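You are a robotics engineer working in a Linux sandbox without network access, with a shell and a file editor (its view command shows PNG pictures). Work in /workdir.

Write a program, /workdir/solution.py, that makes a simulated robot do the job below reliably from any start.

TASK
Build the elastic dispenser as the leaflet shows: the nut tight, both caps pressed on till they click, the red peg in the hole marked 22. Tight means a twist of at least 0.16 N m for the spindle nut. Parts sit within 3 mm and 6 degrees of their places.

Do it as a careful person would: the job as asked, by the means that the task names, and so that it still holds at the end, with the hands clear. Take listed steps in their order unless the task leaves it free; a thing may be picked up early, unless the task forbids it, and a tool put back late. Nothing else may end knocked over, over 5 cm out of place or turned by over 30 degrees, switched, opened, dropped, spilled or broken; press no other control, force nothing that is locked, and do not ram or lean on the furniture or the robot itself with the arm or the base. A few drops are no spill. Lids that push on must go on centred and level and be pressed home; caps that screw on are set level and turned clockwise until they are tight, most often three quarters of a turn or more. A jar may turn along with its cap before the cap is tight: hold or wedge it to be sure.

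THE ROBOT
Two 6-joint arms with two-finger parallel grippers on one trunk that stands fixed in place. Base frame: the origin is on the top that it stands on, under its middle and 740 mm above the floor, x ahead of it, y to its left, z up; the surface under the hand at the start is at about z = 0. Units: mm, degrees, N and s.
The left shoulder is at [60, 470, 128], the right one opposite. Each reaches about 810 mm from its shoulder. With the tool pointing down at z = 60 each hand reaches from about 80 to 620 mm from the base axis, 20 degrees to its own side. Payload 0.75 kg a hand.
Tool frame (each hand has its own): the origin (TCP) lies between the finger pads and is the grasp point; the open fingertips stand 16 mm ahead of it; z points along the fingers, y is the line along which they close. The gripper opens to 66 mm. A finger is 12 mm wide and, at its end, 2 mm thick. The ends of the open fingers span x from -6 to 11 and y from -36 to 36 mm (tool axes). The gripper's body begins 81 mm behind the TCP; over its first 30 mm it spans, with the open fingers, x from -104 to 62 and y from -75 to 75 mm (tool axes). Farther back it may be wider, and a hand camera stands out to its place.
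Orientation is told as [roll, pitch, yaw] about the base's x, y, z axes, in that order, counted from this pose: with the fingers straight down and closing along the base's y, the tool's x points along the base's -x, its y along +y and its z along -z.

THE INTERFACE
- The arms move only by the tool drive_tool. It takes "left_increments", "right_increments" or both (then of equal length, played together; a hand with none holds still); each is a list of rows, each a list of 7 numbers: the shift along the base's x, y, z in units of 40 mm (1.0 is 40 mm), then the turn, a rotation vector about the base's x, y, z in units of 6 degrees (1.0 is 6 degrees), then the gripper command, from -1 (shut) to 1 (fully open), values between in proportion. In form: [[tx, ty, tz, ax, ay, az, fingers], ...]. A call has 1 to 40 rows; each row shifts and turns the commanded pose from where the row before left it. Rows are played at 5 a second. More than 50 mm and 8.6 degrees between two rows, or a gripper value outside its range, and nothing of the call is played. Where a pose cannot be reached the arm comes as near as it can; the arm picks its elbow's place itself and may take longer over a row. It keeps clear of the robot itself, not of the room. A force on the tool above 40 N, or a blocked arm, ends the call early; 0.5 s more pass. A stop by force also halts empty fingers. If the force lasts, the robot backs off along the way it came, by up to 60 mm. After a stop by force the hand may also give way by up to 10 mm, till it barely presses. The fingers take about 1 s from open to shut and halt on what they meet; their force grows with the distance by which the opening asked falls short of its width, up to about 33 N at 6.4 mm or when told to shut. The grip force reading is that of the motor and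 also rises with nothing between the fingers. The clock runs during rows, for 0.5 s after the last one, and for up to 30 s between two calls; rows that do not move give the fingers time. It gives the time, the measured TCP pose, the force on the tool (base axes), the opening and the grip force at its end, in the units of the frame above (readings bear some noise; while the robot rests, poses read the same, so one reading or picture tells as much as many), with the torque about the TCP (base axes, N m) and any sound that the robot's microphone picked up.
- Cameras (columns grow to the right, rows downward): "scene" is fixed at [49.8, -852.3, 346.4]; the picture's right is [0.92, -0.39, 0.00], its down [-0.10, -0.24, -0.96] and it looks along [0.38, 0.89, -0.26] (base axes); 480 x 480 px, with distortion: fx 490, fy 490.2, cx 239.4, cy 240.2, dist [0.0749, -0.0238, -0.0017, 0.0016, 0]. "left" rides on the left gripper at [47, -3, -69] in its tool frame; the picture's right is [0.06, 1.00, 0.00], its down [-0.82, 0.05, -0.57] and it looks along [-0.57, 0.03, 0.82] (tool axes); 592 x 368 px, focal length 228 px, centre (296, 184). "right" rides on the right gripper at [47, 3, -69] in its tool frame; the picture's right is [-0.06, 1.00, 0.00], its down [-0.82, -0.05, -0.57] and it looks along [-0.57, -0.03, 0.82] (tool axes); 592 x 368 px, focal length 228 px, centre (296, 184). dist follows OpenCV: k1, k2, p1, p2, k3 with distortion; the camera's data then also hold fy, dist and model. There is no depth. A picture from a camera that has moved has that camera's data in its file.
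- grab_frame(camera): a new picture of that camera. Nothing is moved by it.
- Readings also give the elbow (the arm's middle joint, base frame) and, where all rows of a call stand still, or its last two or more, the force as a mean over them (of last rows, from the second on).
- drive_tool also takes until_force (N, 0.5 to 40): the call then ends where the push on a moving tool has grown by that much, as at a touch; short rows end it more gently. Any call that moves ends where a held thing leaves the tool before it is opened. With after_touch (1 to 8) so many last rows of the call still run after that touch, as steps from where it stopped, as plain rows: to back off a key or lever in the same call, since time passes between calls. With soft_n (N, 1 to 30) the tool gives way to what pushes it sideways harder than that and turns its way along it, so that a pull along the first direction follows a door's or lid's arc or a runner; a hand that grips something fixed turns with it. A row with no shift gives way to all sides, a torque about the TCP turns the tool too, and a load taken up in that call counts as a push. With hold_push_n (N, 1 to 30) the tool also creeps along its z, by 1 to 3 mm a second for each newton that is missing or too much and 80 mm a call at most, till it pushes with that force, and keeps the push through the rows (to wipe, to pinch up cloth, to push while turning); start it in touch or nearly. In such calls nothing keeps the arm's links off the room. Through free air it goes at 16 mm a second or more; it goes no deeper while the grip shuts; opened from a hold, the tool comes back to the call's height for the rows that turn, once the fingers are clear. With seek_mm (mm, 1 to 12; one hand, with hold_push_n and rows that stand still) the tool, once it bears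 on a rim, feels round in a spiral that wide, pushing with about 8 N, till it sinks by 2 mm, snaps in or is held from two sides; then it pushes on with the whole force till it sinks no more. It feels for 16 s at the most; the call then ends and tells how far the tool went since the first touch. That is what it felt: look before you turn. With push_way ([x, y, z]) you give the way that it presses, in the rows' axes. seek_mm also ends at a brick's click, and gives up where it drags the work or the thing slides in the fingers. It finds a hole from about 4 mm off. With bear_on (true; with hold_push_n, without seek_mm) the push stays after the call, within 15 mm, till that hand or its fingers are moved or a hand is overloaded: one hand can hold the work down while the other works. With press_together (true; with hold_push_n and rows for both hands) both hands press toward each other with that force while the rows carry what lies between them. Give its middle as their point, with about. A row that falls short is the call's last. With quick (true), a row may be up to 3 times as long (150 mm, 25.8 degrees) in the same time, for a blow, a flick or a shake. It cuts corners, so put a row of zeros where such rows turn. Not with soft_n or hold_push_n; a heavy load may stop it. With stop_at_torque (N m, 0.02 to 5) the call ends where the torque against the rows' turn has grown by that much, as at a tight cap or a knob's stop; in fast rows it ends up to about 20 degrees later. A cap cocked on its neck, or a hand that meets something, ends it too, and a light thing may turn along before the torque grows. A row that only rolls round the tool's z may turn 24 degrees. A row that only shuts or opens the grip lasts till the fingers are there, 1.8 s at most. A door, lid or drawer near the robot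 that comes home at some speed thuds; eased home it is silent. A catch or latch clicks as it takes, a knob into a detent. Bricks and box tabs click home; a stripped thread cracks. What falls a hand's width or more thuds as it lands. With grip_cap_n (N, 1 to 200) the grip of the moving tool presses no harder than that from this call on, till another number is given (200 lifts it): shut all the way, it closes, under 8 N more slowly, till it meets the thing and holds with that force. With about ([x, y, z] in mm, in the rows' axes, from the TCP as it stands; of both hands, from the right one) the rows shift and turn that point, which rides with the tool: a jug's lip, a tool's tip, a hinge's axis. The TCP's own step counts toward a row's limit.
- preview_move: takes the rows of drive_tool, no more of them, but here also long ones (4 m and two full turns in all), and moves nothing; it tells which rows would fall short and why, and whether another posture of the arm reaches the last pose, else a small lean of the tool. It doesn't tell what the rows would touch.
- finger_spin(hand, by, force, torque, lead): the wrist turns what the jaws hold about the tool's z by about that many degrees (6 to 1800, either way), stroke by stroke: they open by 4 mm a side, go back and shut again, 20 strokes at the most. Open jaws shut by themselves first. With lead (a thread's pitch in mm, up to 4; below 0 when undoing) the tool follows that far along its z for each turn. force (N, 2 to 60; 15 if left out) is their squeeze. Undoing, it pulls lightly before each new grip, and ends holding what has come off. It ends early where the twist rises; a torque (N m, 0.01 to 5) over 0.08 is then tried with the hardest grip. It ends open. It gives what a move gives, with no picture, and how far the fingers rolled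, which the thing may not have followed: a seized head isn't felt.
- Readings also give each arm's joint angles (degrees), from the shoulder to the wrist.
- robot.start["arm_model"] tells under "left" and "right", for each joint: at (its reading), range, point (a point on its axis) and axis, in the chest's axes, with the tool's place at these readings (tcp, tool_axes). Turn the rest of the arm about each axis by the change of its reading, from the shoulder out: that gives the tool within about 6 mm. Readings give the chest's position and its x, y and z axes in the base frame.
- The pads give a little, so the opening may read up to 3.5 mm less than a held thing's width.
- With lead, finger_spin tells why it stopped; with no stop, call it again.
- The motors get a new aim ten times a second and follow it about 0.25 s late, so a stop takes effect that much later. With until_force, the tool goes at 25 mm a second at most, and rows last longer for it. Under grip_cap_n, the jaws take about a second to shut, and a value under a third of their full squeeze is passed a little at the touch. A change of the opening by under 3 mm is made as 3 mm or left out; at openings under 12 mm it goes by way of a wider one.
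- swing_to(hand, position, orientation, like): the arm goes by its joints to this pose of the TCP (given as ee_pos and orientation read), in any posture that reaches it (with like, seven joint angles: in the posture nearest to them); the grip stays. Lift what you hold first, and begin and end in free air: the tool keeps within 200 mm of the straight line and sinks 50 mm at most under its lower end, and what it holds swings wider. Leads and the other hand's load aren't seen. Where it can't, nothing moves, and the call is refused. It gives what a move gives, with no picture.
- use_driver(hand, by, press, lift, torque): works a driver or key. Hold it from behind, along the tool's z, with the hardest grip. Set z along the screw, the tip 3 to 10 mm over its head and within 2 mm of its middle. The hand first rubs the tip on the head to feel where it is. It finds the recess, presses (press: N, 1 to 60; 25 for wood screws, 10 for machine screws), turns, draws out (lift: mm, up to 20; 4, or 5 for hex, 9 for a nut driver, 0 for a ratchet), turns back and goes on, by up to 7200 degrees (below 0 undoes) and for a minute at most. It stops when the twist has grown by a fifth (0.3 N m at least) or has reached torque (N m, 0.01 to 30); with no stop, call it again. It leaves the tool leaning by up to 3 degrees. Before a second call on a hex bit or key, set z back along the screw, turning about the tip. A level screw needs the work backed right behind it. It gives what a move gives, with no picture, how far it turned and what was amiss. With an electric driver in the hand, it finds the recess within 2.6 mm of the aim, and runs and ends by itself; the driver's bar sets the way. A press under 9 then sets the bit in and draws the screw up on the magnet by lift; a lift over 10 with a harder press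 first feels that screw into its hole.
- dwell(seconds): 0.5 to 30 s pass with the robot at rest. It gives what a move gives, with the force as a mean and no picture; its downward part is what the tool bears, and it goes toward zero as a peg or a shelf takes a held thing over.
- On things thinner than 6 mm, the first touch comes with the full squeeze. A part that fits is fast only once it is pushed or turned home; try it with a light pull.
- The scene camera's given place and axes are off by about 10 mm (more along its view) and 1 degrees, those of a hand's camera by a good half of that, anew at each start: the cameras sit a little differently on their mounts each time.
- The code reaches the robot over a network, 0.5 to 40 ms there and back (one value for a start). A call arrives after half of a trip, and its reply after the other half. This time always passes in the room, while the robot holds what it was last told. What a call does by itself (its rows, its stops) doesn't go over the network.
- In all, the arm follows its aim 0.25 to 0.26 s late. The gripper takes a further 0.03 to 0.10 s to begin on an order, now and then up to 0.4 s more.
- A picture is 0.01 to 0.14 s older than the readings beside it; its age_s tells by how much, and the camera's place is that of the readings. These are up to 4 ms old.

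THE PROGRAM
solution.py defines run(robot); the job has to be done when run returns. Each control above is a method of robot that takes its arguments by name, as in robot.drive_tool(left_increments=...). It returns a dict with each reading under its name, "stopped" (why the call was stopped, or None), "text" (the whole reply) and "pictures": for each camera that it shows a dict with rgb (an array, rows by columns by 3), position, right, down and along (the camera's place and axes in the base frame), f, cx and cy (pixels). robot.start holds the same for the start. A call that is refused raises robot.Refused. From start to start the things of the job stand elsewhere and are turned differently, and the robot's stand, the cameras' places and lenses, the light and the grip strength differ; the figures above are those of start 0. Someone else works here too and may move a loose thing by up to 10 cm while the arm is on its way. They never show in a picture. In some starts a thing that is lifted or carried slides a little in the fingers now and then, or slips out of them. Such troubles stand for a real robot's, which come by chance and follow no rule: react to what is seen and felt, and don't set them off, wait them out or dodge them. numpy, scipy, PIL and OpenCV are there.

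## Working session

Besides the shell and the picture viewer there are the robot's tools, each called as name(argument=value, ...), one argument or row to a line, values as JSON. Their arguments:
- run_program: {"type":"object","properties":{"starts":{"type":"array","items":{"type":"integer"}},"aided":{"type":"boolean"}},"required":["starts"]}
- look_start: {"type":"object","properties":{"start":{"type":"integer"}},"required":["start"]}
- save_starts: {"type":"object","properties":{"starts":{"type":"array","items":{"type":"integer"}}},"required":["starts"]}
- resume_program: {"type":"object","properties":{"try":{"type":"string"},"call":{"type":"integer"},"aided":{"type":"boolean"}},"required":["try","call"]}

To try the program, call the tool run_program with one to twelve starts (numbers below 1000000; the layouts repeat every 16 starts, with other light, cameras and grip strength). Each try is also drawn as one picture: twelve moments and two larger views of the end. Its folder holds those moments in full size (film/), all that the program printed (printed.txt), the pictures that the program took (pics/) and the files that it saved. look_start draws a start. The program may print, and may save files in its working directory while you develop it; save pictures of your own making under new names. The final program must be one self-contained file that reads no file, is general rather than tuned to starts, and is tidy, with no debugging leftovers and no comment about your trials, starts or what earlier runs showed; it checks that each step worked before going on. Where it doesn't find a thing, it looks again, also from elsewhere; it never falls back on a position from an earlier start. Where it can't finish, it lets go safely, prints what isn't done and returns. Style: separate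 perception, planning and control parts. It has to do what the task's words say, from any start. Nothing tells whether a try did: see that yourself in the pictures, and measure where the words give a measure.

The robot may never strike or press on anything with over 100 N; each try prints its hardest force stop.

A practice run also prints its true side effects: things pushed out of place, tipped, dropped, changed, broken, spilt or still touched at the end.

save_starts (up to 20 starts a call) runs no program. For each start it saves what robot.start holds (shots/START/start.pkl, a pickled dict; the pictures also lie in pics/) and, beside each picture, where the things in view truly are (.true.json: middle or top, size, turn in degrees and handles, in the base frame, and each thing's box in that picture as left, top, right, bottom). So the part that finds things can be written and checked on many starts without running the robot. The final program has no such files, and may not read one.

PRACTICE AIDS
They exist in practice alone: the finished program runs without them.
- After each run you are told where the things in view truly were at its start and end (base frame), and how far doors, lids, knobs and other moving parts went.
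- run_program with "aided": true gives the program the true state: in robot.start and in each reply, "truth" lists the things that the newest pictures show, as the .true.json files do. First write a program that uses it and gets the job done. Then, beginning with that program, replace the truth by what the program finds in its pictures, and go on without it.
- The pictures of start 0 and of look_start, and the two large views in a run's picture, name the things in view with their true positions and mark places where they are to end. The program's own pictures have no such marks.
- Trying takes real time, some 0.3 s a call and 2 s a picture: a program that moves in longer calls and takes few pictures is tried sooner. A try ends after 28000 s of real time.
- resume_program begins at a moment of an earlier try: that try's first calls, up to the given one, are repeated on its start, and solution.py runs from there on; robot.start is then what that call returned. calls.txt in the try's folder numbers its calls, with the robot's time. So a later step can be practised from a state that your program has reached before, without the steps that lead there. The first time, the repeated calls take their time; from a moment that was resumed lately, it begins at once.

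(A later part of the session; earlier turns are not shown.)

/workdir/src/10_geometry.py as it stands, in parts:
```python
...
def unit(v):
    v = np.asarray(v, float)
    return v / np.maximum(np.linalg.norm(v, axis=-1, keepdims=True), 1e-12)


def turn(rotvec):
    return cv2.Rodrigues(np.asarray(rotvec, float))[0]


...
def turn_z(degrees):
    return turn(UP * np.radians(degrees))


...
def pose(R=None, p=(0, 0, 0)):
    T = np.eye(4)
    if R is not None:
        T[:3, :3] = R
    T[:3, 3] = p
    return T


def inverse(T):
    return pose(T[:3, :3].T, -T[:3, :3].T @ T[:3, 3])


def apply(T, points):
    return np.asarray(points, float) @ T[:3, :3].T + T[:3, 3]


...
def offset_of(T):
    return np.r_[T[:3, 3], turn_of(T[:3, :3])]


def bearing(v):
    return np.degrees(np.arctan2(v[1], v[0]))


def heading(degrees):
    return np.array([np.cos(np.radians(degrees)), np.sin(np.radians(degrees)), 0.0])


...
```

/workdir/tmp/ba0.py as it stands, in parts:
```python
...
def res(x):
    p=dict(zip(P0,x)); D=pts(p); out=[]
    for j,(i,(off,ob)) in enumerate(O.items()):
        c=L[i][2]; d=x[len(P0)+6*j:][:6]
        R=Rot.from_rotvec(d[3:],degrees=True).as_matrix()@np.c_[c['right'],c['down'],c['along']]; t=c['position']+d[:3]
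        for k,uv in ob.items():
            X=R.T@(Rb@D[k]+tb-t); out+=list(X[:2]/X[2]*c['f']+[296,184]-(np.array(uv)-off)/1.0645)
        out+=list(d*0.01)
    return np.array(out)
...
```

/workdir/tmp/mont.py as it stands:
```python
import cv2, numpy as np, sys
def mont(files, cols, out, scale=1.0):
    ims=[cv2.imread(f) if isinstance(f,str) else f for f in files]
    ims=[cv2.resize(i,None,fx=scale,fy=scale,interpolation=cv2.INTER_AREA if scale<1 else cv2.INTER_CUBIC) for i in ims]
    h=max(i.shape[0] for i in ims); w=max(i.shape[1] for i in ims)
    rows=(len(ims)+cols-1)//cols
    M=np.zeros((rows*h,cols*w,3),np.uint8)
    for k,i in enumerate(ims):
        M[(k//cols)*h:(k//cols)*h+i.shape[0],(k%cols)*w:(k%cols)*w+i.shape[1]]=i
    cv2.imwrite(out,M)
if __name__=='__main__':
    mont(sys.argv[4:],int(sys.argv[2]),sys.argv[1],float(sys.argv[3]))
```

run_program(
  starts=[0,6],
  aided=true,
)

```text
start 0: the program ran to its end; ended at 197 s after 151 calls; force stops 0; side effects: none; picture: runs/005_start0/film.png
truly, at the start (base frame, mm): dispenser base middle [354.0, 21.0, 49.0], turned -90.0 degrees; brake washer middle [494.0, 156.0, 23.0], turned -90.0 degrees; reel turntable middle [203.0, 261.0, 33.0], turned 77.0 degrees; elastic roll middle [498.0, 324.0, 29.0], turned -114.0 degrees; reel cover middle [456.0, -335.0, 22.0], turned 14.0 degrees; guide roller middle [486.0, -175.0, 24.0], turned -4.0 degrees; guide roller middle [426.0, 208.0, 24.0], turned -87.0 degrees; guide roller middle [478.0, -132.0, 24.0], turned -94.0 degrees; bridge plate middle [255.0, -233.0, 27.0], turned -90.0 degrees; length peg middle [529.0, 70.0, 30.0], turned -141.0 degrees; spindle nut middle [378.0, -206.0, 20.0], turned -179.0 degrees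; pin cap middle [312.0, -338.0, 21.0], turned 111.0 degrees; pin cap middle [320.0, -242.0, 21.0], turned -32.0 degrees; dispenser kit board middle [479.0, 21.0, 14.0], turned -90.0 degrees; red scrunchie middle [360.0, 464.0, 14.0], its own corners [[337.0, 480.0, 14.0], [340.0, 444.0, 13.0], [384.0, 446.0, 13.0], [383.0, 480.0, 14.0]], 71% lying open; dispenser leaflet middle [662.0, 20.0, 145.0], turned -90.0 degrees
truly, at the end (base frame, mm): dispenser base middle [354.0, 21.0, 49.0], turned -90.0 degrees; brake washer middle [494.0, 156.0, 23.0], turned -90.0 degrees; reel turntable middle [203.0, 261.0, 33.0], turned 77.0 degrees; elastic roll middle [498.0, 324.0, 29.0], turned -114.0 degrees; reel cover middle [456.0, -335.0, 22.0], turned 14.0 degrees; guide roller middle [486.0, -175.0, 24.0], turned -4.0 degrees; guide roller middle [426.0, 208.0, 24.0], turned -87.0 degrees; guide roller middle [478.0, -132.0, 24.0], turned -94.0 degrees; bridge plate middle [255.0, -233.0, 27.0], turned -90.0 degrees; length peg middle [529.0, 70.0, 30.0], turned -141.0 degrees; spindle nut middle [378.0, -206.0, 20.0], turned -179.0 degrees; pin cap middle [312.0, -338.0, 21.0], turned 111.0 degrees; pin cap middle [320.0, -242.0, 21.0], turned -32.0 degrees; dispenser kit board middle [479.0, 21.0, 14.0], turned -90.0 degrees; dispenser leaflet middle [662.0, 20.0, 145.0], turned -90.0 degrees; red scrunchie middle [360.0, 464.0, 14.0], its own corners [[337.0, 480.0, 14.0], [340.0, 444.0, 13.0], [384.0, 446.0, 13.0], [383.0, 480.0, 14.0]], 71% lying open

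start 6: the program ran to its end; ended at 197 s after 151 calls; force stops 0; side effects: none; picture: runs/005_start6/film.png
truly, at the start (base frame, mm): dispenser base middle [355.0, 30.0, 49.0], turned -91.0 degrees; brake washer middle [498.0, 162.0, 23.0], turned -91.0 degrees; reel turntable middle [285.0, 287.0, 33.0], turned -91.0 degrees; elastic roll middle [487.0, 366.0, 29.0], turned -170.0 degrees; reel cover middle [421.0, -341.0, 20.0], turned 80.0 degrees; guide roller middle [511.0, 48.0, 24.0], turned -127.0 degrees; guide roller middle [525.0, -119.0, 24.0], turned 17.0 degrees; guide roller middle [490.0, -48.0, 24.0], turned 45.0 degrees; bridge plate middle [252.0, -223.0, 27.0], turned -91.0 degrees; length peg middle [459.0, -103.0, 30.0], turned 153.0 degrees; spindle nut middle [358.0, -168.0, 20.0], turned 56.0 degrees; pin cap middle [312.0, -239.0, 21.0], turned -79.0 degrees; pin cap middle [307.0, -201.0, 21.0], turned 164.0 degrees; dispenser kit board middle [480.0, 28.0, 14.0], turned -91.0 degrees; teal scrunchie middle [235.0, -408.0, 14.0], its own corners [[222.0, -383.0, 15.0], [211.0, -425.0, 13.0], [255.0, -428.0, 13.0], [248.0, -382.0, 14.0]], 71% lying open; dispenser leaflet middle [664.0, 23.0, 145.0], turned -91.0 degrees
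truly, at the end (base frame, mm): dispenser base middle [355.0, 30.0, 49.0], turned -91.0 degrees; brake washer middle [498.0, 162.0, 23.0], turned -91.0 degrees; reel turntable middle [285.0, 287.0, 33.0], turned -91.0 degrees; elastic roll middle [487.0, 366.0, 29.0], turned -170.0 degrees; reel cover middle [421.0, -341.0, 20.0], turned 80.0 degrees; guide roller middle [511.0, 48.0, 24.0], turned -127.0 degrees; guide roller middle [525.0, -119.0, 24.0], turned 17.0 degrees; guide roller middle [490.0, -48.0, 24.0], turned 45.0 degrees; bridge plate middle [252.0, -223.0, 27.0], turned -91.0 degrees; length peg middle [459.0, -103.0, 30.0], turned 153.0 degrees; spindle nut middle [358.0, -168.0, 20.0], turned 56.0 degrees; pin cap middle [312.0, -239.0, 21.0], turned -79.0 degrees; pin cap middle [307.0, -201.0, 21.0], turned 164.0 degrees; dispenser kit board middle [480.0, 28.0, 14.0], turned -91.0 degrees; dispenser leaflet middle [664.0, 23.0, 145.0], turned -91.0 degrees; red scrunchie middle [360.0, 464.0, 14.0], its own corners [[337.0, 480.0, 14.0], [340.0, 444.0, 13.0], [384.0, 446.0, 13.0], [383.0, 480.0, 14.0]], 71% lying open
```

```bash
cd /workdir; python3 - <<'E'
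import cv2,sys,pickle,numpy as np
sys.path.insert(0,'tmp')
from mont import mont
L=pickle.load(open('runs/005_start0/log.pkl','rb'))
ims=[]
for i in (0,2,4,35,-2,-1):
    h,r,p=L[i]; im=p['rgb'][:,:,::-1].copy(); im=(255*(im/255.)**0.6).astype(np.uint8); cv2.putText(im,f"{i} {r[h+'_width']}",(5,30),0,0.7,(0,0,255),2); ims.append(im)
mont(ims,2,'tmp/m.png',1.6)
print([ (r[h+'_width'],r[h+'_finger_force']) for h,r,p in L[:5]+L[33:38]])
E
```

```text
[(65.9, 0.0), (46.1, 0.0), (25.9, 0.0), (13.0, 0.0), (0.0, 25.1), (65.9, 0.0), (46.1, 0.0), (25.9, 0.1), (13.0, 0.2), (0.0, 26.2)]
```

View /workdir/tmp/m.png

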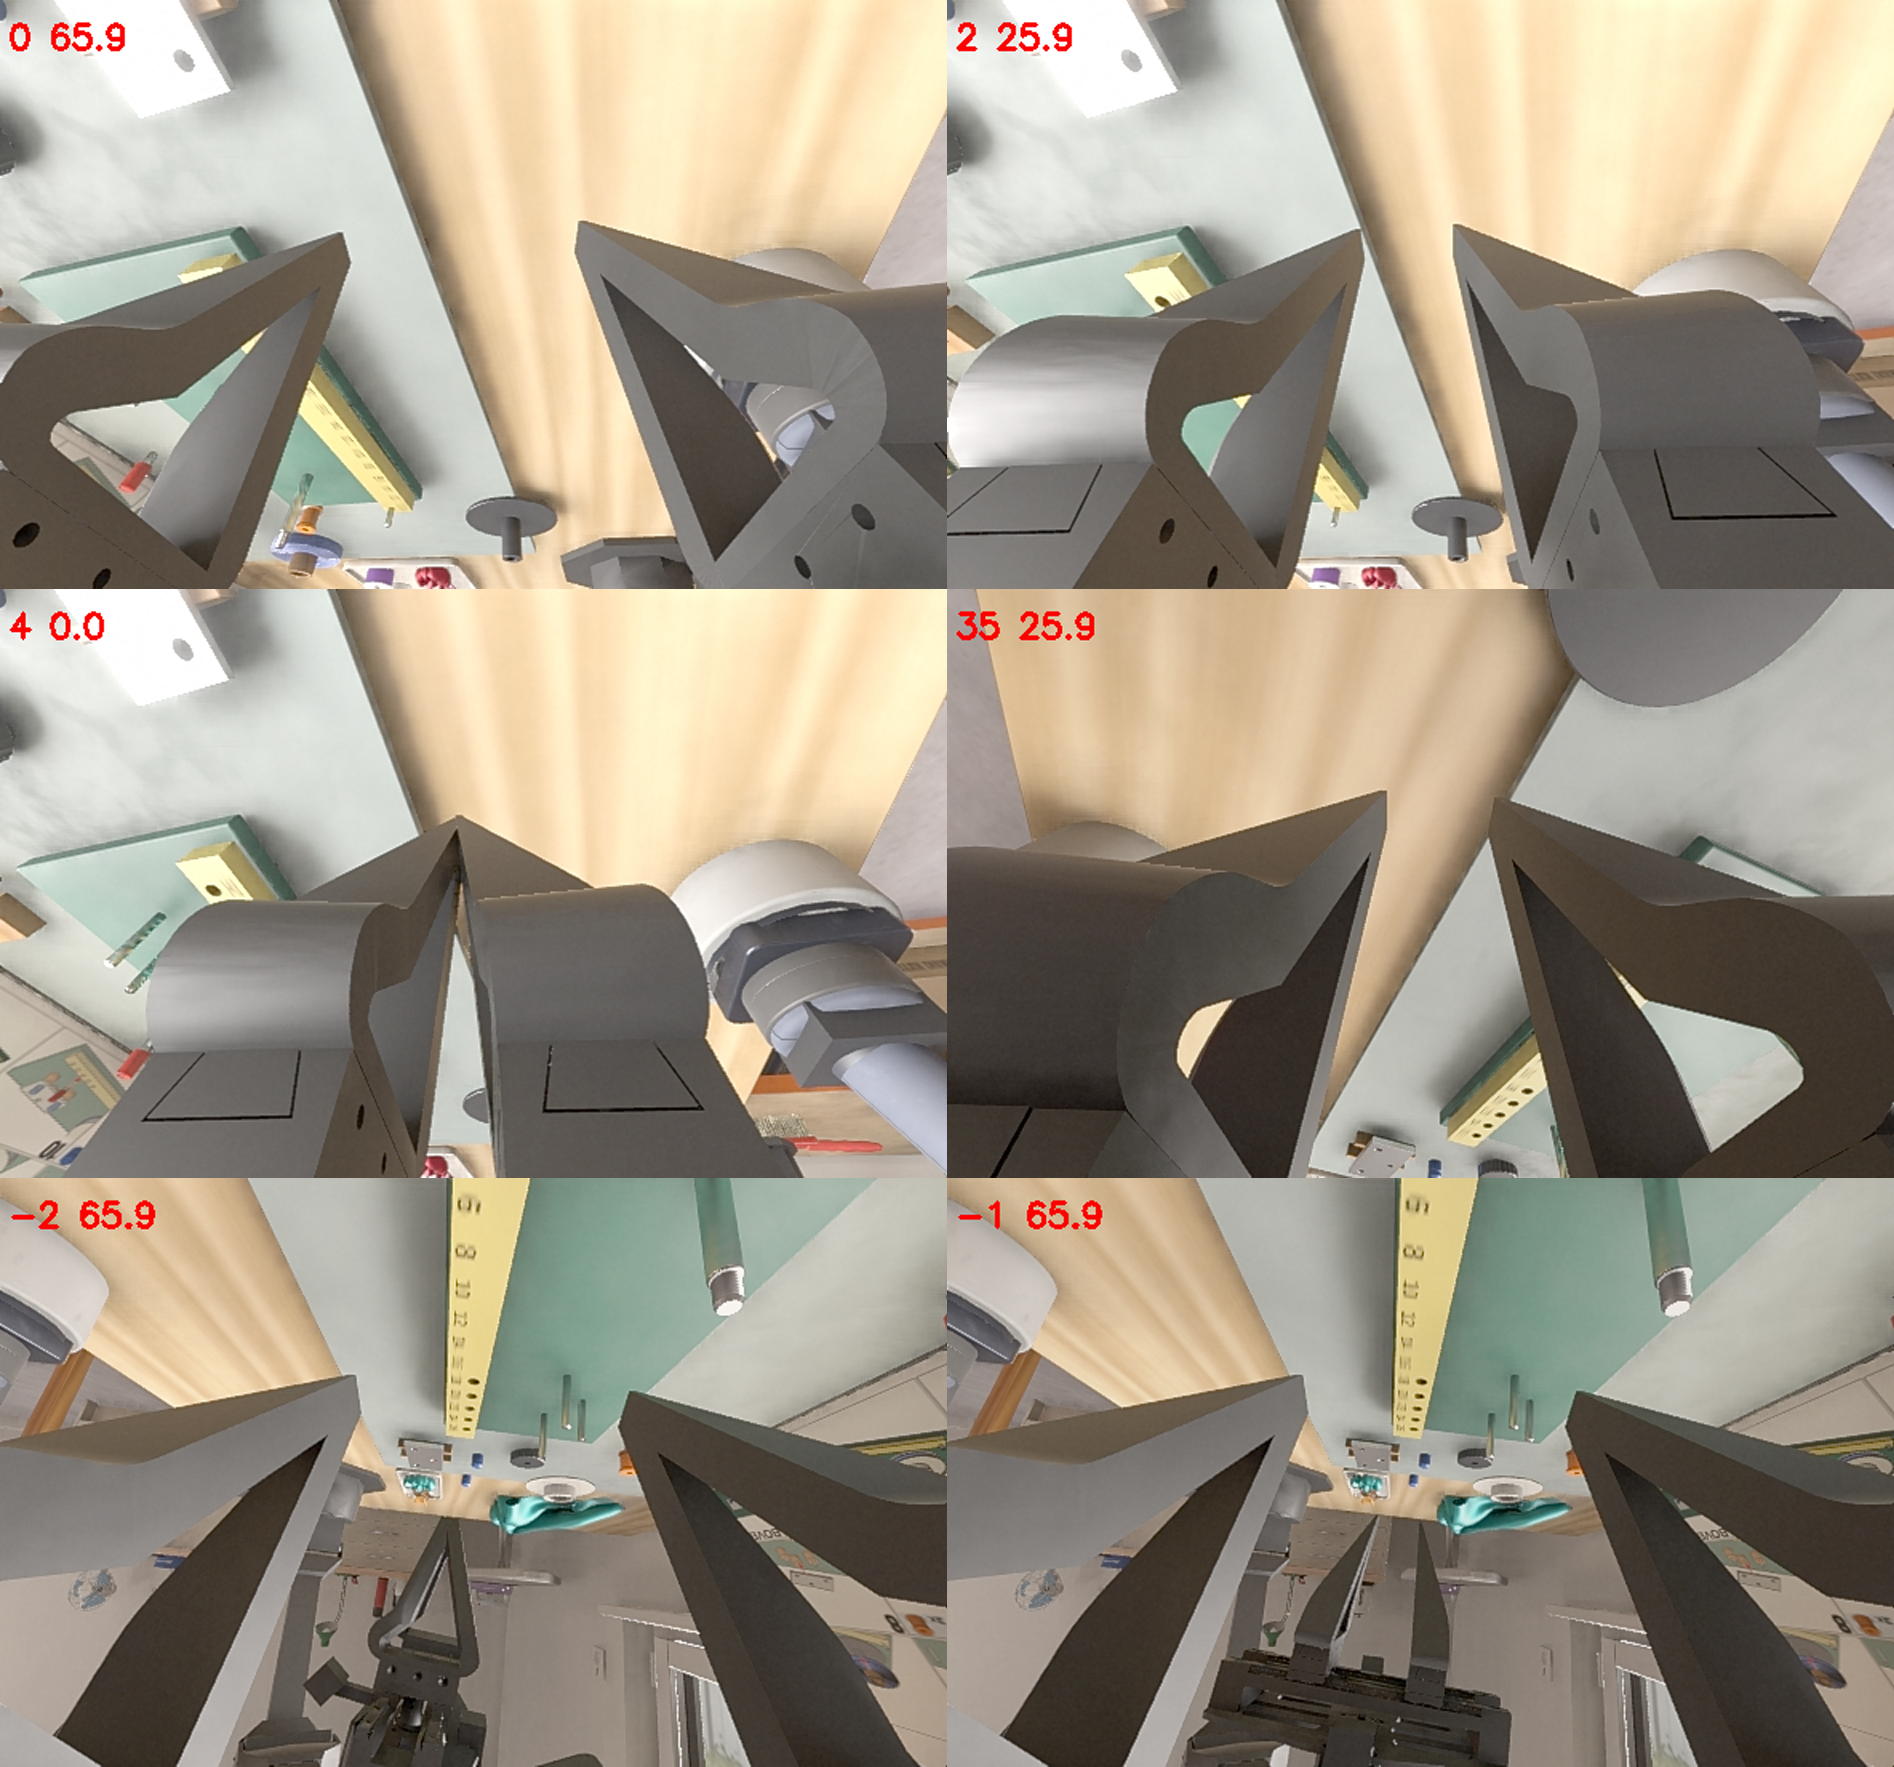

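```bash
cd /workdir; cat > tmp/fing0.py <<'E'
import numpy as np
from scipy.optimize import least_squares
from scipy.spatial.transform import Rotation as Rot
np.set_printoptions(precision=1,suppress=True,linewidth=160)
def cam(s):
    al=np.array([-0.574,0.0345*s,0.818]); ri=np.array([0.06*s,0.998,0]); al/=np.linalg.norm(al); ri-=al*(al@ri); ri/=np.linalg.norm(ri)
    return np.c_[ri,np.cross(al,ri),al],np.array([47,-3*s,-68.5])
# (hand sign, width, offset, side, points)
O=[(-1,65.9,(0,0),-1,dict(a=(342,233),b=(350,262),c=(320,289),d=(207,568),e=(184,393),f=(170,329))),
(-1,65.9,(0,0),1,dict(a=(582,221),b=(577,251),c=(601,275),d=(714,561),e=(738,382),f=(716,302),h=(884,444))),
(-1,25.9,(947,0),-1,dict(a=(1360,230),b=(1363,259),c=(1343,285),d=(1271,566),e=(1262,390),f=(1259,323),h=(1154,466),H=(949,468))),
(-1,25.9,(947,0),1,dict(a=(1456,225),b=(1453,254),c=(1467,279),d=(1532,563),e=(1535,385),f=(1527,311),h=(1601,451),H=(1817,444))),
(-1,0,(0,589),-1,dict(h=(353,1049),H=(150,1051))),(-1,0,(0,589),1,dict(h=(496,1043),H=(708,1037))),
(1,65.9,(0,1178),-1,dict(a=(355,1378),b=(360,1410),c=(328,1434))),(1,65.9,(0,1178),1,dict(a=(628,1392),b=(620,1425),c=(659,1451))),
(1,25.9,(947,589),-1,dict(a=(1386,792),b=(1386,828),c=(1371,852),e=(1281,985),f=(1285,886),h=(1127,1111))),(1,25.9,(947,589),1,dict(a=(1494,798),b=(1490,833),c=(1513,859),e=(1643,998),f=(1640,905),h=(1880,1130)))]
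K='abcdefhH'
def res(x):
    out=[]
    for s,w,off,side,ob in O:
        R,t=cam(s); d=x[24+(s+1)*3:][:6]; R=R@Rot.from_rotvec(d[3:],degrees=True).as_matrix(); t=t+d[:3]
        for k,uv in ob.items():
            P=x[3*K.index(k):][:3].copy(); P[1]=side*(w/2+P[1])
            X=R.T@(P-t); out+=list(X[:2]/X[2]*227.5+[296,184]-(np.array(uv)-off)/1.6)
    return np.r_[out,x[24:27]/3,x[27:30]/.4,x[30:33]/3,x[33:36]/.4,x[1:21:3]*.2]
x0=np.r_[[3,0,16,-3,0,16,0,0,0,-10,0,-50,10,0,-30,15,0,-30,20,0,-55,20,15,-55],np.zeros(12)]
s=least_squares(res,x0,loss='soft_l1'); print(np.std(s.fun))
for k,p in zip(K,s.x[:24].reshape(-1,3)): print(k,p)
print(s.x[24:])
E
python3 tmp/fing0.py
```

```text
1.4738551536688023
a [ 8.9  0.5 21.2]
b [ 0.4  0.2 19.6]
c [3.4 1.9 2. ]
d [-15.3   6.9 -50.9]
e [ 10.7   6.6 -38.3]
f [ 18.9   6.5 -32. ]
h [ 21.7   6.6 -55.3]
H [ 23.2  23.7 -56.1]
[ 4.6  2.7 -4.9  0.2  0.5 -0.6 -4.6 -2.7  4.9 -0.2 -0.7  0.2]
```

```bash
cd /workdir; cat > src/20_shapes.py <<'E'
# ----------------------------------------------------------------------------
# Shapes: the kit's parts as cylinders, boxes and holes, each in its own frame
# ----------------------------------------------------------------------------

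class Solid:
    """What cylinders and boxes share: a colour class and a test for rays."""

    def blocks(self, points, eye, margin):
        """Which of the sight lines from the points to the eye pass through the solid."""
        near, far = self.span(points, eye - points, margin)
        return (np.maximum(near, 0.0) < np.minimum(far, 1.0))

    @staticmethod
    def slab(start, step, low, high):
        step = np.where(np.abs(step) < 1e-9, 1e-9, step)
        a, b = (low - start) / step, (high - start) / step
        return np.minimum(a, b), np.maximum(a, b)


def circle_edge(centre, radius):
    angles = np.linspace(0, 2 * np.pi, int(np.clip(4 * round(radius), 24, 120)), endpoint=False)
    out = np.c_[np.cos(angles), np.sin(angles), 0 * angles]
    return centre + radius * out, np.cross(UP, out), out


def line_edge(a, b, out, step):
    count = max(2, int(round(np.linalg.norm(b - a)) / step))
    share = (np.arange(count)[:, None] + 1.0) / (count + 1)
    return a + share * (b - a), np.tile(unit(b - a), (count, 1)), np.tile(out, (count, 1))


class Cylinder(Solid):
    def __init__(self, radius, low, high, colour, at=(0, 0), rims="tb", sides=True):
        self.radius, self.low, self.high, self.colour = radius, low, high, colour
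        self.at, self.rims, self.sides = np.array([at[0], at[1], 0.0]), rims, sides

    def span(self, start, step, margin):
        near, far = self.slab(start[:, 2], step[:, 2], self.low - margin, self.high + margin)
        p, d = (start - self.at)[:, :2], step[:, :2]
        a, b = np.maximum((d * d).sum(1), 1e-9), (p * d).sum(1)
        square = b * b - a * ((p * p).sum(1) - (self.radius + margin) ** 2)
        root = np.sqrt(np.maximum(square, 0))
        return np.maximum(near, (-b - root) / a), np.minimum(far, (-b + root) / a)

    def edges(self, eye):
        for rim, height in (("t", self.high), ("b", self.low)):
            if rim in self.rims:
                yield circle_edge(self.at + UP * height, self.radius)
        distance = gap(eye, self.at)
        if self.sides and self.high - self.low > 3.5 and distance > 1.5 * self.radius:
            for side in (-1, 1):
                out = heading(bearing(eye - self.at) + side * np.degrees(np.arccos(self.radius / distance)))
                foot = self.at + self.radius * out
                yield line_edge(foot + UP * self.low, foot + UP * self.high, out, 1.5)


class Box(Solid):
    def __init__(self, low, high, colour, step=3.0, foot=True):
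        self.low, self.high = np.array(low, float), np.array(high, float)
        self.colour, self.step, self.foot = colour, step, foot

    def span(self, start, step, margin):
        near, far = self.slab(start, step, self.low - margin, self.high + margin)
        return near.max(1), far.min(1)

    def edges(self, eye):
        (x0, y0, z0), (x1, y1, z1) = self.low, self.high
        corners = np.array([[x0, y0, 0], [x1, y0, 0], [x1, y1, 0], [x0, y1, 0]])
        for k in range(4):
            a, b = corners[k], corners[(k + 1) % 4]
            out = unit(np.cross(b - a, UP))
            for height in (z1, z0)[:1 + self.foot]:
                yield line_edge(a + UP * height, b + UP * height, out, self.step)


class Hole:
    """The mouth of a bore; it faces up, or down where facing is -1."""

    def __init__(self, radius, height, at=(0, 0), facing=1, dark=True):
        self.radius, self.centre = radius, np.array([at[0], at[1], height], float)
        self.facing, self.dark = facing, dark


class Shape:
    def __init__(self, solids, holes=()):
        self.solids, self.holes = list(solids), list(holes)
        self.colours = sorted({solid.colour for solid in self.solids})

    def blocks(self, points, eye, margin, colour=None):
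        hit = np.zeros(len(points), bool)
        for solid in self.solids:
            if colour in (None, solid.colour):
                hit |= solid.blocks(points, eye, margin)
        return hit

    def edges(self, eye):
        """Edge samples for an eye: points, tangents, outward ways, cues and which are in sight.

        The cue says what the picture has to show there: the solid's colour ending (an
        outline), a dark hole, or any step at all (a crease).
        """
        rows = []
        for solid in self.solids:
            for points, tangents, out in solid.edges(eye):
                rows.append((points, tangents, out, np.full(len(points), solid.colour, object)))
        for hole in self.holes:
            if (eye[2] - hole.centre[2]) * hole.facing > 0:
                cue = "hole" if hole.dark else "crease"
                points, tangents, out = circle_edge(hole.centre, hole.radius)
                rows.append((points, tangents, out, np.full(len(points), cue, object)))
        points, tangents, out, cues = (np.concatenate(column) for column in zip(*rows))
        sight = unit(eye - points)
        seen = ~self.blocks(points + 0.3 * sight, eye, -0.02)
        across = unit(np.cross(tangents, sight))
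        across *= np.sign((across * out).sum(1) + 1e-9)[:, None]
        for colour in self.colours:
            own = np.flatnonzero(cues == colour)
            beside = points[own] + 0.7 * across[own] - 400 * sight[own]
            cues[own[self.blocks(beside, eye, 0.0, colour)]] = "crease"
        return points, tangents, across, cues, seen


E
cat > src/30_vision.py <<'E'
# ----------------------------------------------------------------------------
# Perception: colours, edges and the fit of a shape to pictures
# ----------------------------------------------------------------------------

def ramp(value, low, high):
    return np.clip((value - low) / (high - low), 0.0, 1.0)


def colour_share(rgb, colour):
    """How far (0 to 1) colours belong to a class."""
    r, g, b = np.moveaxis(np.log(np.asarray(rgb) + 12.0), -1, 0)
    if colour == "yellow":
        return ramp(g - b, 0.2, 0.5) * ramp(r - g, -0.2, -0.03) * ramp(r - g, 0.32, 0.22)
    if colour == "green":
        return ramp(g - (r + b) / 2, 0.1, 0.24) * ramp(g - r, 0.05, 0.2)
    raise KeyError(colour)


class View:
    """One picture with the pose of its camera (x right, y down, z ahead)."""

    def __init__(self, picture, camera):
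        self.rgb = np.asarray(picture["rgb"], np.float32)
        self.focal = float(picture["f"])
        self.centre = np.array([picture["cx"], picture["cy"]], float) - 0.5
        self.camera = camera
        self.free = np.zeros(self.rgb.shape[:2], np.uint8)
        self.free[4:-4, 4:-4] = 1

    def pixels_of(self, local):
        return local[..., :2] / np.maximum(local[..., 2:], 1.0) * self.focal + self.centre

    def project(self, points):
        return self.pixels_of(apply(inverse(self.camera), points))

    def ray(self, pixel):
        return self.camera[:3, :3] @ np.r_[(np.asarray(pixel) - self.centre) / self.focal, 1.0]

    def on_level(self, pixel, height):
        """Where the pixel's ray meets a level plane."""
        ray = self.ray(pixel)
        return self.camera[:3, 3] + ray * (height - self.camera[2, 3]) / min(ray[2], -1e-3)

    def shows(self, pixels):
        height, width = self.free.shape
        u, v = np.clip(np.round(np.atleast_2d(pixels)), 0, [width - 1, height - 1]).astype(int).T
        return self.free[v, u] > 0

    def colours_at(self, pixels):
        pixels = np.asarray(pixels, np.float32)
        return cv2.remap(self.rgb, pixels[..., 0], pixels[..., 1], cv2.INTER_LINEAR,
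                         borderMode=cv2.BORDER_REPLICATE)

    def find_edges(self, pixels, normals, cues, reach):
        """Searches along the normals; gives each edge's distance (px) and a trust from 0 to 1."""
        steps = np.arange(-np.ceil(reach) - 3, np.ceil(reach) + 3.01, 0.5)
        line = pixels[:, None] + steps[None, :, None] * normals[:, None]
        aside = 0.8 * normals[:, None, ::-1] * [1, -1]
        profile = sum(self.colours_at(line + k * aside) for k in (-1, 0, 1)) / 3
        profile = gaussian_filter1d(profile, 1.0, axis=1, mode="nearest")
        slope = np.linalg.norm(np.gradient(profile, 0.5, axis=1), axis=2)
        inner, outer = np.roll(profile, 3, axis=1), np.roll(profile, -3, axis=1)
        gate = np.full(slope.shape, 0.6)
        lighter = np.log((outer.sum(2) + 30) / (inner.sum(2) + 30))
        for cue in set(cues) - {"crease"}:
            own = cues == cue
            if cue in ("hole", "steel", "black"):
                gate[own] = ramp(lighter[own], 0.03, 0.3)
            elif cue in ("white", "bare"):
                gate[own] = 1.0
            else:
                gate[own] = ramp(colour_share(inner[own], cue) - colour_share(outer[own], cue), 0.05, 0.5)
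        trust = gate * ramp(slope / (profile.mean(2) + 40), 0.02, 0.12)
        trust *= (slope >= np.roll(slope, 1, axis=1)) & (slope > np.roll(slope, -1, axis=1))
        trust *= np.abs(steps) <= reach + 0.25
        merit = trust * np.sqrt(slope) * np.exp(-0.8 * (steps / reach) ** 2)
        rows, best = np.arange(len(pixels)), np.clip(merit.argmax(1), 1, len(steps) - 2)
        before, peak, after = (slope[rows, best + k] for k in (-1, 0, 1))
        fine = 0.25 * (before - after) / np.minimum(before - 2 * peak + after, -1e-6)
        return steps[best] + np.clip(fine, -0.25, 0.25), trust[rows, best]

    def edge_matches(self, shape, place, others, reach):
        """The shape's edge samples in sight, with where the picture has them."""
        to_camera = inverse(self.camera) @ place
        points, tangents, across, cues, seen = shape.edges(inverse(to_camera)[:3, 3])
        local = apply(to_camera, points)
        pixels = self.pixels_of(local)
        seen &= (local[:, 2] > 15) & self.shows(pixels)
        for other, other_place in others:
            to_other = inverse(other_place)
            seen &= ~other.blocks(apply(to_other @ place, points) + 3.0 * unit(
                apply(to_other, self.camera[:3, 3]) - apply(to_other @ place, points)),
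                apply(to_other, self.camera[:3, 3]), 1.0)
        index = np.flatnonzero(seen)
        if len(index) == 0:
            return None
        pixels, local = pixels[index], local[index]
        along = unit(self.pixels_of(local + 0.1 * tangents[index] @ to_camera[:3, :3].T) - pixels)
        outward = self.pixels_of(local + 0.1 * across[index] @ to_camera[:3, :3].T) - pixels
        normals = along[:, ::-1] * [1, -1]
        normals *= np.sign((normals * outward).sum(1))[:, None]
        distance, trust = self.find_edges(pixels, normals, cues[index], reach)
        return Matches(index, points[index], pixels + distance[:, None] * normals, normals, trust, cues[index])


Matches = namedtuple("Matches", "index points pixels normals trust cues")
Fit = namedtuple("Fit", "place support count spread weight")


def fit_shape(shape, views, guess, doubt, reaches=(6, 3, 2, 1.5), others=(), pivot=None, start=None):
    """Moves a shape from its guessed place until its edges lie on those of the pictures.

    doubt gives the guess's standard deviations (3 in mm, 3 in degrees) in the frame pivot.
    The result tells the share of the edges that were found, their number, the remaining
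    deviations (mm and radians) and the weight matrix of what the pictures alone say.
    """
    pivot = guess if pivot is None else pivot
    in_pivot = inverse(pivot) @ guess
    prior = np.diag(1 / np.r_[doubt[:3], np.radians(doubt[3:])] ** 2)
    moved = np.eye(4) if start is None else inverse(pivot) @ start @ inverse(in_pivot)
    found, total, weight = 0.0, 0, np.zeros((6, 6))
    for reach in reaches:
        matched = [(view, view.edge_matches(shape, pivot @ moved @ in_pivot, others, reach)) for view in views]
        for scale in (0.6, 0.4, 0.3, 0.3):
            weight, pull, found, total = np.zeros((6, 6)), np.zeros(6), 0.0, 0
            for view, match in matched:
                if match is None:
                    continue
                to_camera = inverse(view.camera) @ pivot
                points = apply(moved @ in_pivot, match.points)
                local = apply(to_camera, points)
                error = ((view.pixels_of(local) - match.pixels) * match.normals).sum(1)
                depth = np.maximum(local[:, 2:], 1.0)
                slope = np.c_[match.normals, -(match.normals * local[:, :2]).sum(1) / depth[:, 0]]
                slope = (slope * view.focal / depth) @ to_camera[:3, :3]
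                jacobian = np.c_[slope, np.cross(points - moved[:3, 3], slope)]
                share = match.trust / (1 + (error / (scale * reach)) ** 2) / max(1.0, reach / 2) ** 2
                weight += (jacobian.T * share) @ jacobian
                pull += jacobian.T @ (share * error)
                found += ((match.trust > 0.15) & (np.abs(error) < 1.0)).sum()
                total += len(error)
            step = -np.linalg.solve(weight + prior, pull + prior @ offset_of(moved))
            moved = pose(turn(step[3:]) @ moved[:3, :3], moved[:3, 3] + step[:3])
    spread = np.sqrt(np.diag(np.linalg.inv(weight + prior)))
    return Fit(pivot @ moved @ in_pivot, found / max(total, 1), int(found), spread, weight)


E
cat > src/00_head.py <<'E'
"""Builds the elastic dispenser in the order of its leaflet."""

from collections import namedtuple

import cv2
import numpy as np
from scipy.ndimage import gaussian_filter1d
from scipy.optimize import least_squares
from scipy.spatial.transform import Rotation

E
cat > tmp/dev.py <<'E'
import glob,pickle,sys,json,os,time
sys.path.insert(0,'/workdir/tmp')
from mont import mont
for _f in sorted(glob.glob('/workdir/src/*.py')): exec(compile(open(_f).read(),_f,'exec'))
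np.set_printoptions(precision=2,suppress=True,linewidth=170)
def camT(p): 
    U,_,V=np.linalg.svd(np.c_[p['right'],p['down'],p['along']]); return pose(U@V,p['position'])
def draw(view,items,scale=2,crop=None,gam=0.7):
    im=(255*(view.rgb[:,:,::-1]/255.)**gam).astype(np.uint8); im=im.copy(); im[view.free==0]//=2
    x0,y0=0,0
    if crop: x0,y0,w,h=[int(v) for v in crop]; x0=int(np.clip(x0,0,592-w)); y0=int(np.clip(y0,0,368-h)); im=im[y0:y0+h,x0:x0+w]
    im=cv2.resize(im,None,fx=scale,fy=scale,interpolation=cv2.INTER_CUBIC)
    for k,(sh,T) in enumerate(items):
        m=view.edge_matches(sh,T,[o for j,o in enumerate(items) if j!=k],1.5)
        if m is None: continue
        px=view.project(apply(T,m.points)); ok=(m.trust>0.15)&(np.linalg.norm(px-m.pixels,axis=1)<1)
        for q,o in zip(px,ok): cv2.circle(im,tuple(np.round(((q-[x0,y0]+.5)*scale-.5)*16).astype(int)),14,(255,0,255) if o else (0,0,255),-1,cv2.LINE_AA,4)
    return im
E
cat > tmp/ba1.py <<'E'
exec(open('/workdir/tmp/dev.py').read())
P=dict(ph=14,pl=154.6,pw=74.6,rh=29,ru0=-146.5,ru1=146.4,rvn=-71,rvf=-44.4,h22=86,hv=-53,hr=4.5,Au=106,Av=12.6,Bu=76,Bv=31.6,Cu=46,Cv=12.6,pz=54,pr=3,Su=-90,Sv=18.6,Sr=5,Sz=62,Tr=4,Tz=73)
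def base(p):
    S=[Box((-p['pl'],-p['pw'],0),(p['pl'],p['pw'],p['ph']),'green',foot=False),Box((p['ru0'],p['rvn'],p['ph']),(p['ru1'],p['rvf'],p['rh']),'yellow')]
    S+=[Cylinder(p['pr'],p['ph'],p['pz'],'steel',(p[k+'u'],p[k+'v']),rims='b') for k in 'ABC']
    S+=[Cylinder(p['Sr'],p['ph'],p['Sz'],'steel',(p['Su'],p['Sv']),rims='b'),Cylinder(p['Tr'],p['Sz'],p['Tz'],'steel',(p['Su'],p['Sv']),rims='')]
    return Shape(S,[Hole(p['hr'],p['rh'],(p['h22']+20*k,p['hv'])) for k in range(-2,3)])
def fmask(v,h,w,ref):
    m=cv2.dilate(ref.astype(np.uint8),np.ones((9,9),np.uint8)); v.free[m>0]=0
if __name__=='__main__':
  V=[]
  for run,c,yaw in (('005_start0',(354,21),-90),('005_start6',(355,30),-91)):
    L=pickle.load(open(f'runs/{run}/log.pkl','rb')); TB=pose(turn_z(yaw),(*c,12))
    for h,idx in (('right',range(5,33)),('left',range(38,66))):
        ref=np.percentile([L[i][2]['rgb'].max(2) for i in idx],85,axis=0)<95
        ref[:110]=0
        corr=np.eye(4)
        for i in idx:
            v=View(L[i][2],camT(L[i][2])); fmask(v,h,66,ref); read=v.camera.copy()
            best=None
            for c0 in (corr,np.eye(4)):
                v.camera=read@c0
                f=fit_shape(base(P),[v],TB,[10,10,10,4,4,4],(40,30,20,12,8,5,3,2,1.5),pivot=v.camera)
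                if best is None or f.count>best[0].count: best=(f,TB@inverse(f.place)@v.camera)
            f,v.camera=best
            if f.support>0.6: corr=inverse(read)@v.camera; V.append((run,h,i,v,TB,L[i][1],read))
            print(f'{i}:{f.support:.2f}/{f.count}',end=' ')
        print()
  pickle.dump([(a,b,c,d.__dict__,e,f,g) for a,b,c,d,e,f,g in V],open('tmp/V.pkl','wb'))
  mont([draw(x[3],[(base(P),x[4])],1.6) for x in V[3::22][:4]],2,'tmp/m.png')
E
time python3 tmp/ba1.py
```

```text
5:0.47/330 6:0.48/342 7:0.44/403 8:0.82/760 9:0.88/812 10:0.78/687 11:0.74/655 12:0.83/816 13:0.45/376 14:0.81/701 15:0.82/681 16:0.81/673 17:0.75/653 18:0.73/637 19:0.79/600 20:0.75/565 21:0.74/553 22:0.77/605 23:0.76/698 24:0.74/620 25:0.76/681 26:0.76/714 27:0.87/852 28:0.76/609 29:0.81/707 30:0.77/752 31:0.78/758 32:0.76/672 
38:0.84/678 39:0.87/700 40:0.87/556 41:0.86/767 42:0.77/664 43:0.80/607 44:0.78/579 45:0.82/651 46:0.80/617 47:0.74/396 48:0.81/659 49:0.81/631 50:0.84/530 51:0.60/304 52:0.72/526 53:0.67/310 54:0.68/339 55:0.83/423 56:0.83/752 57:0.84/732 58:0.85/703 59:0.84/687 60:0.78/509 61:0.88/799 62:0.86/693 63:0.80/570 64:0.83/589 65:0.77/609 
5:0.60/358 6:0.63/391 7:0.67/572 8:0.77/688 9:0.67/592 10:0.65/548 11:0.64/540 12:0.76/751 13:0.59/463 14:0.77/651 15:0.77/614 16:0.77/617 17:0.76/681 18:0.67/565 19:0.66/529 20:0.67/488 21:0.68/475 22:0.66/496 23:0.72/656 24:0.66/537 25:0.66/546 26:0.66/554 27:0.88/856 28:0.66/483 29:0.64/531 30:0.67/645 31:0.67/640 32:0.71/646 
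38:0.83/658 39:0.85/678 40:0.80/545 41:0.84/754 42:0.88/751 43:0.82/611 44:0.81/572 45:0.79/672 46:0.81/617 47:0.81/515 48:0.77/533 49:0.74/493 50:0.81/647 51:0.67/407 52:0.74/580 53:0.77/580 54:0.76/577 55:0.78/416 56:0.81/800 57:0.77/737 58:0.86/716 59:0.87/713 60:0.79/637 61:0.85/752 62:0.82/662 63:0.82/651 64:0.83/665 65:0.80/630 
real	1m8.963s
user	1m0.199s
sys	0m10.971s
```

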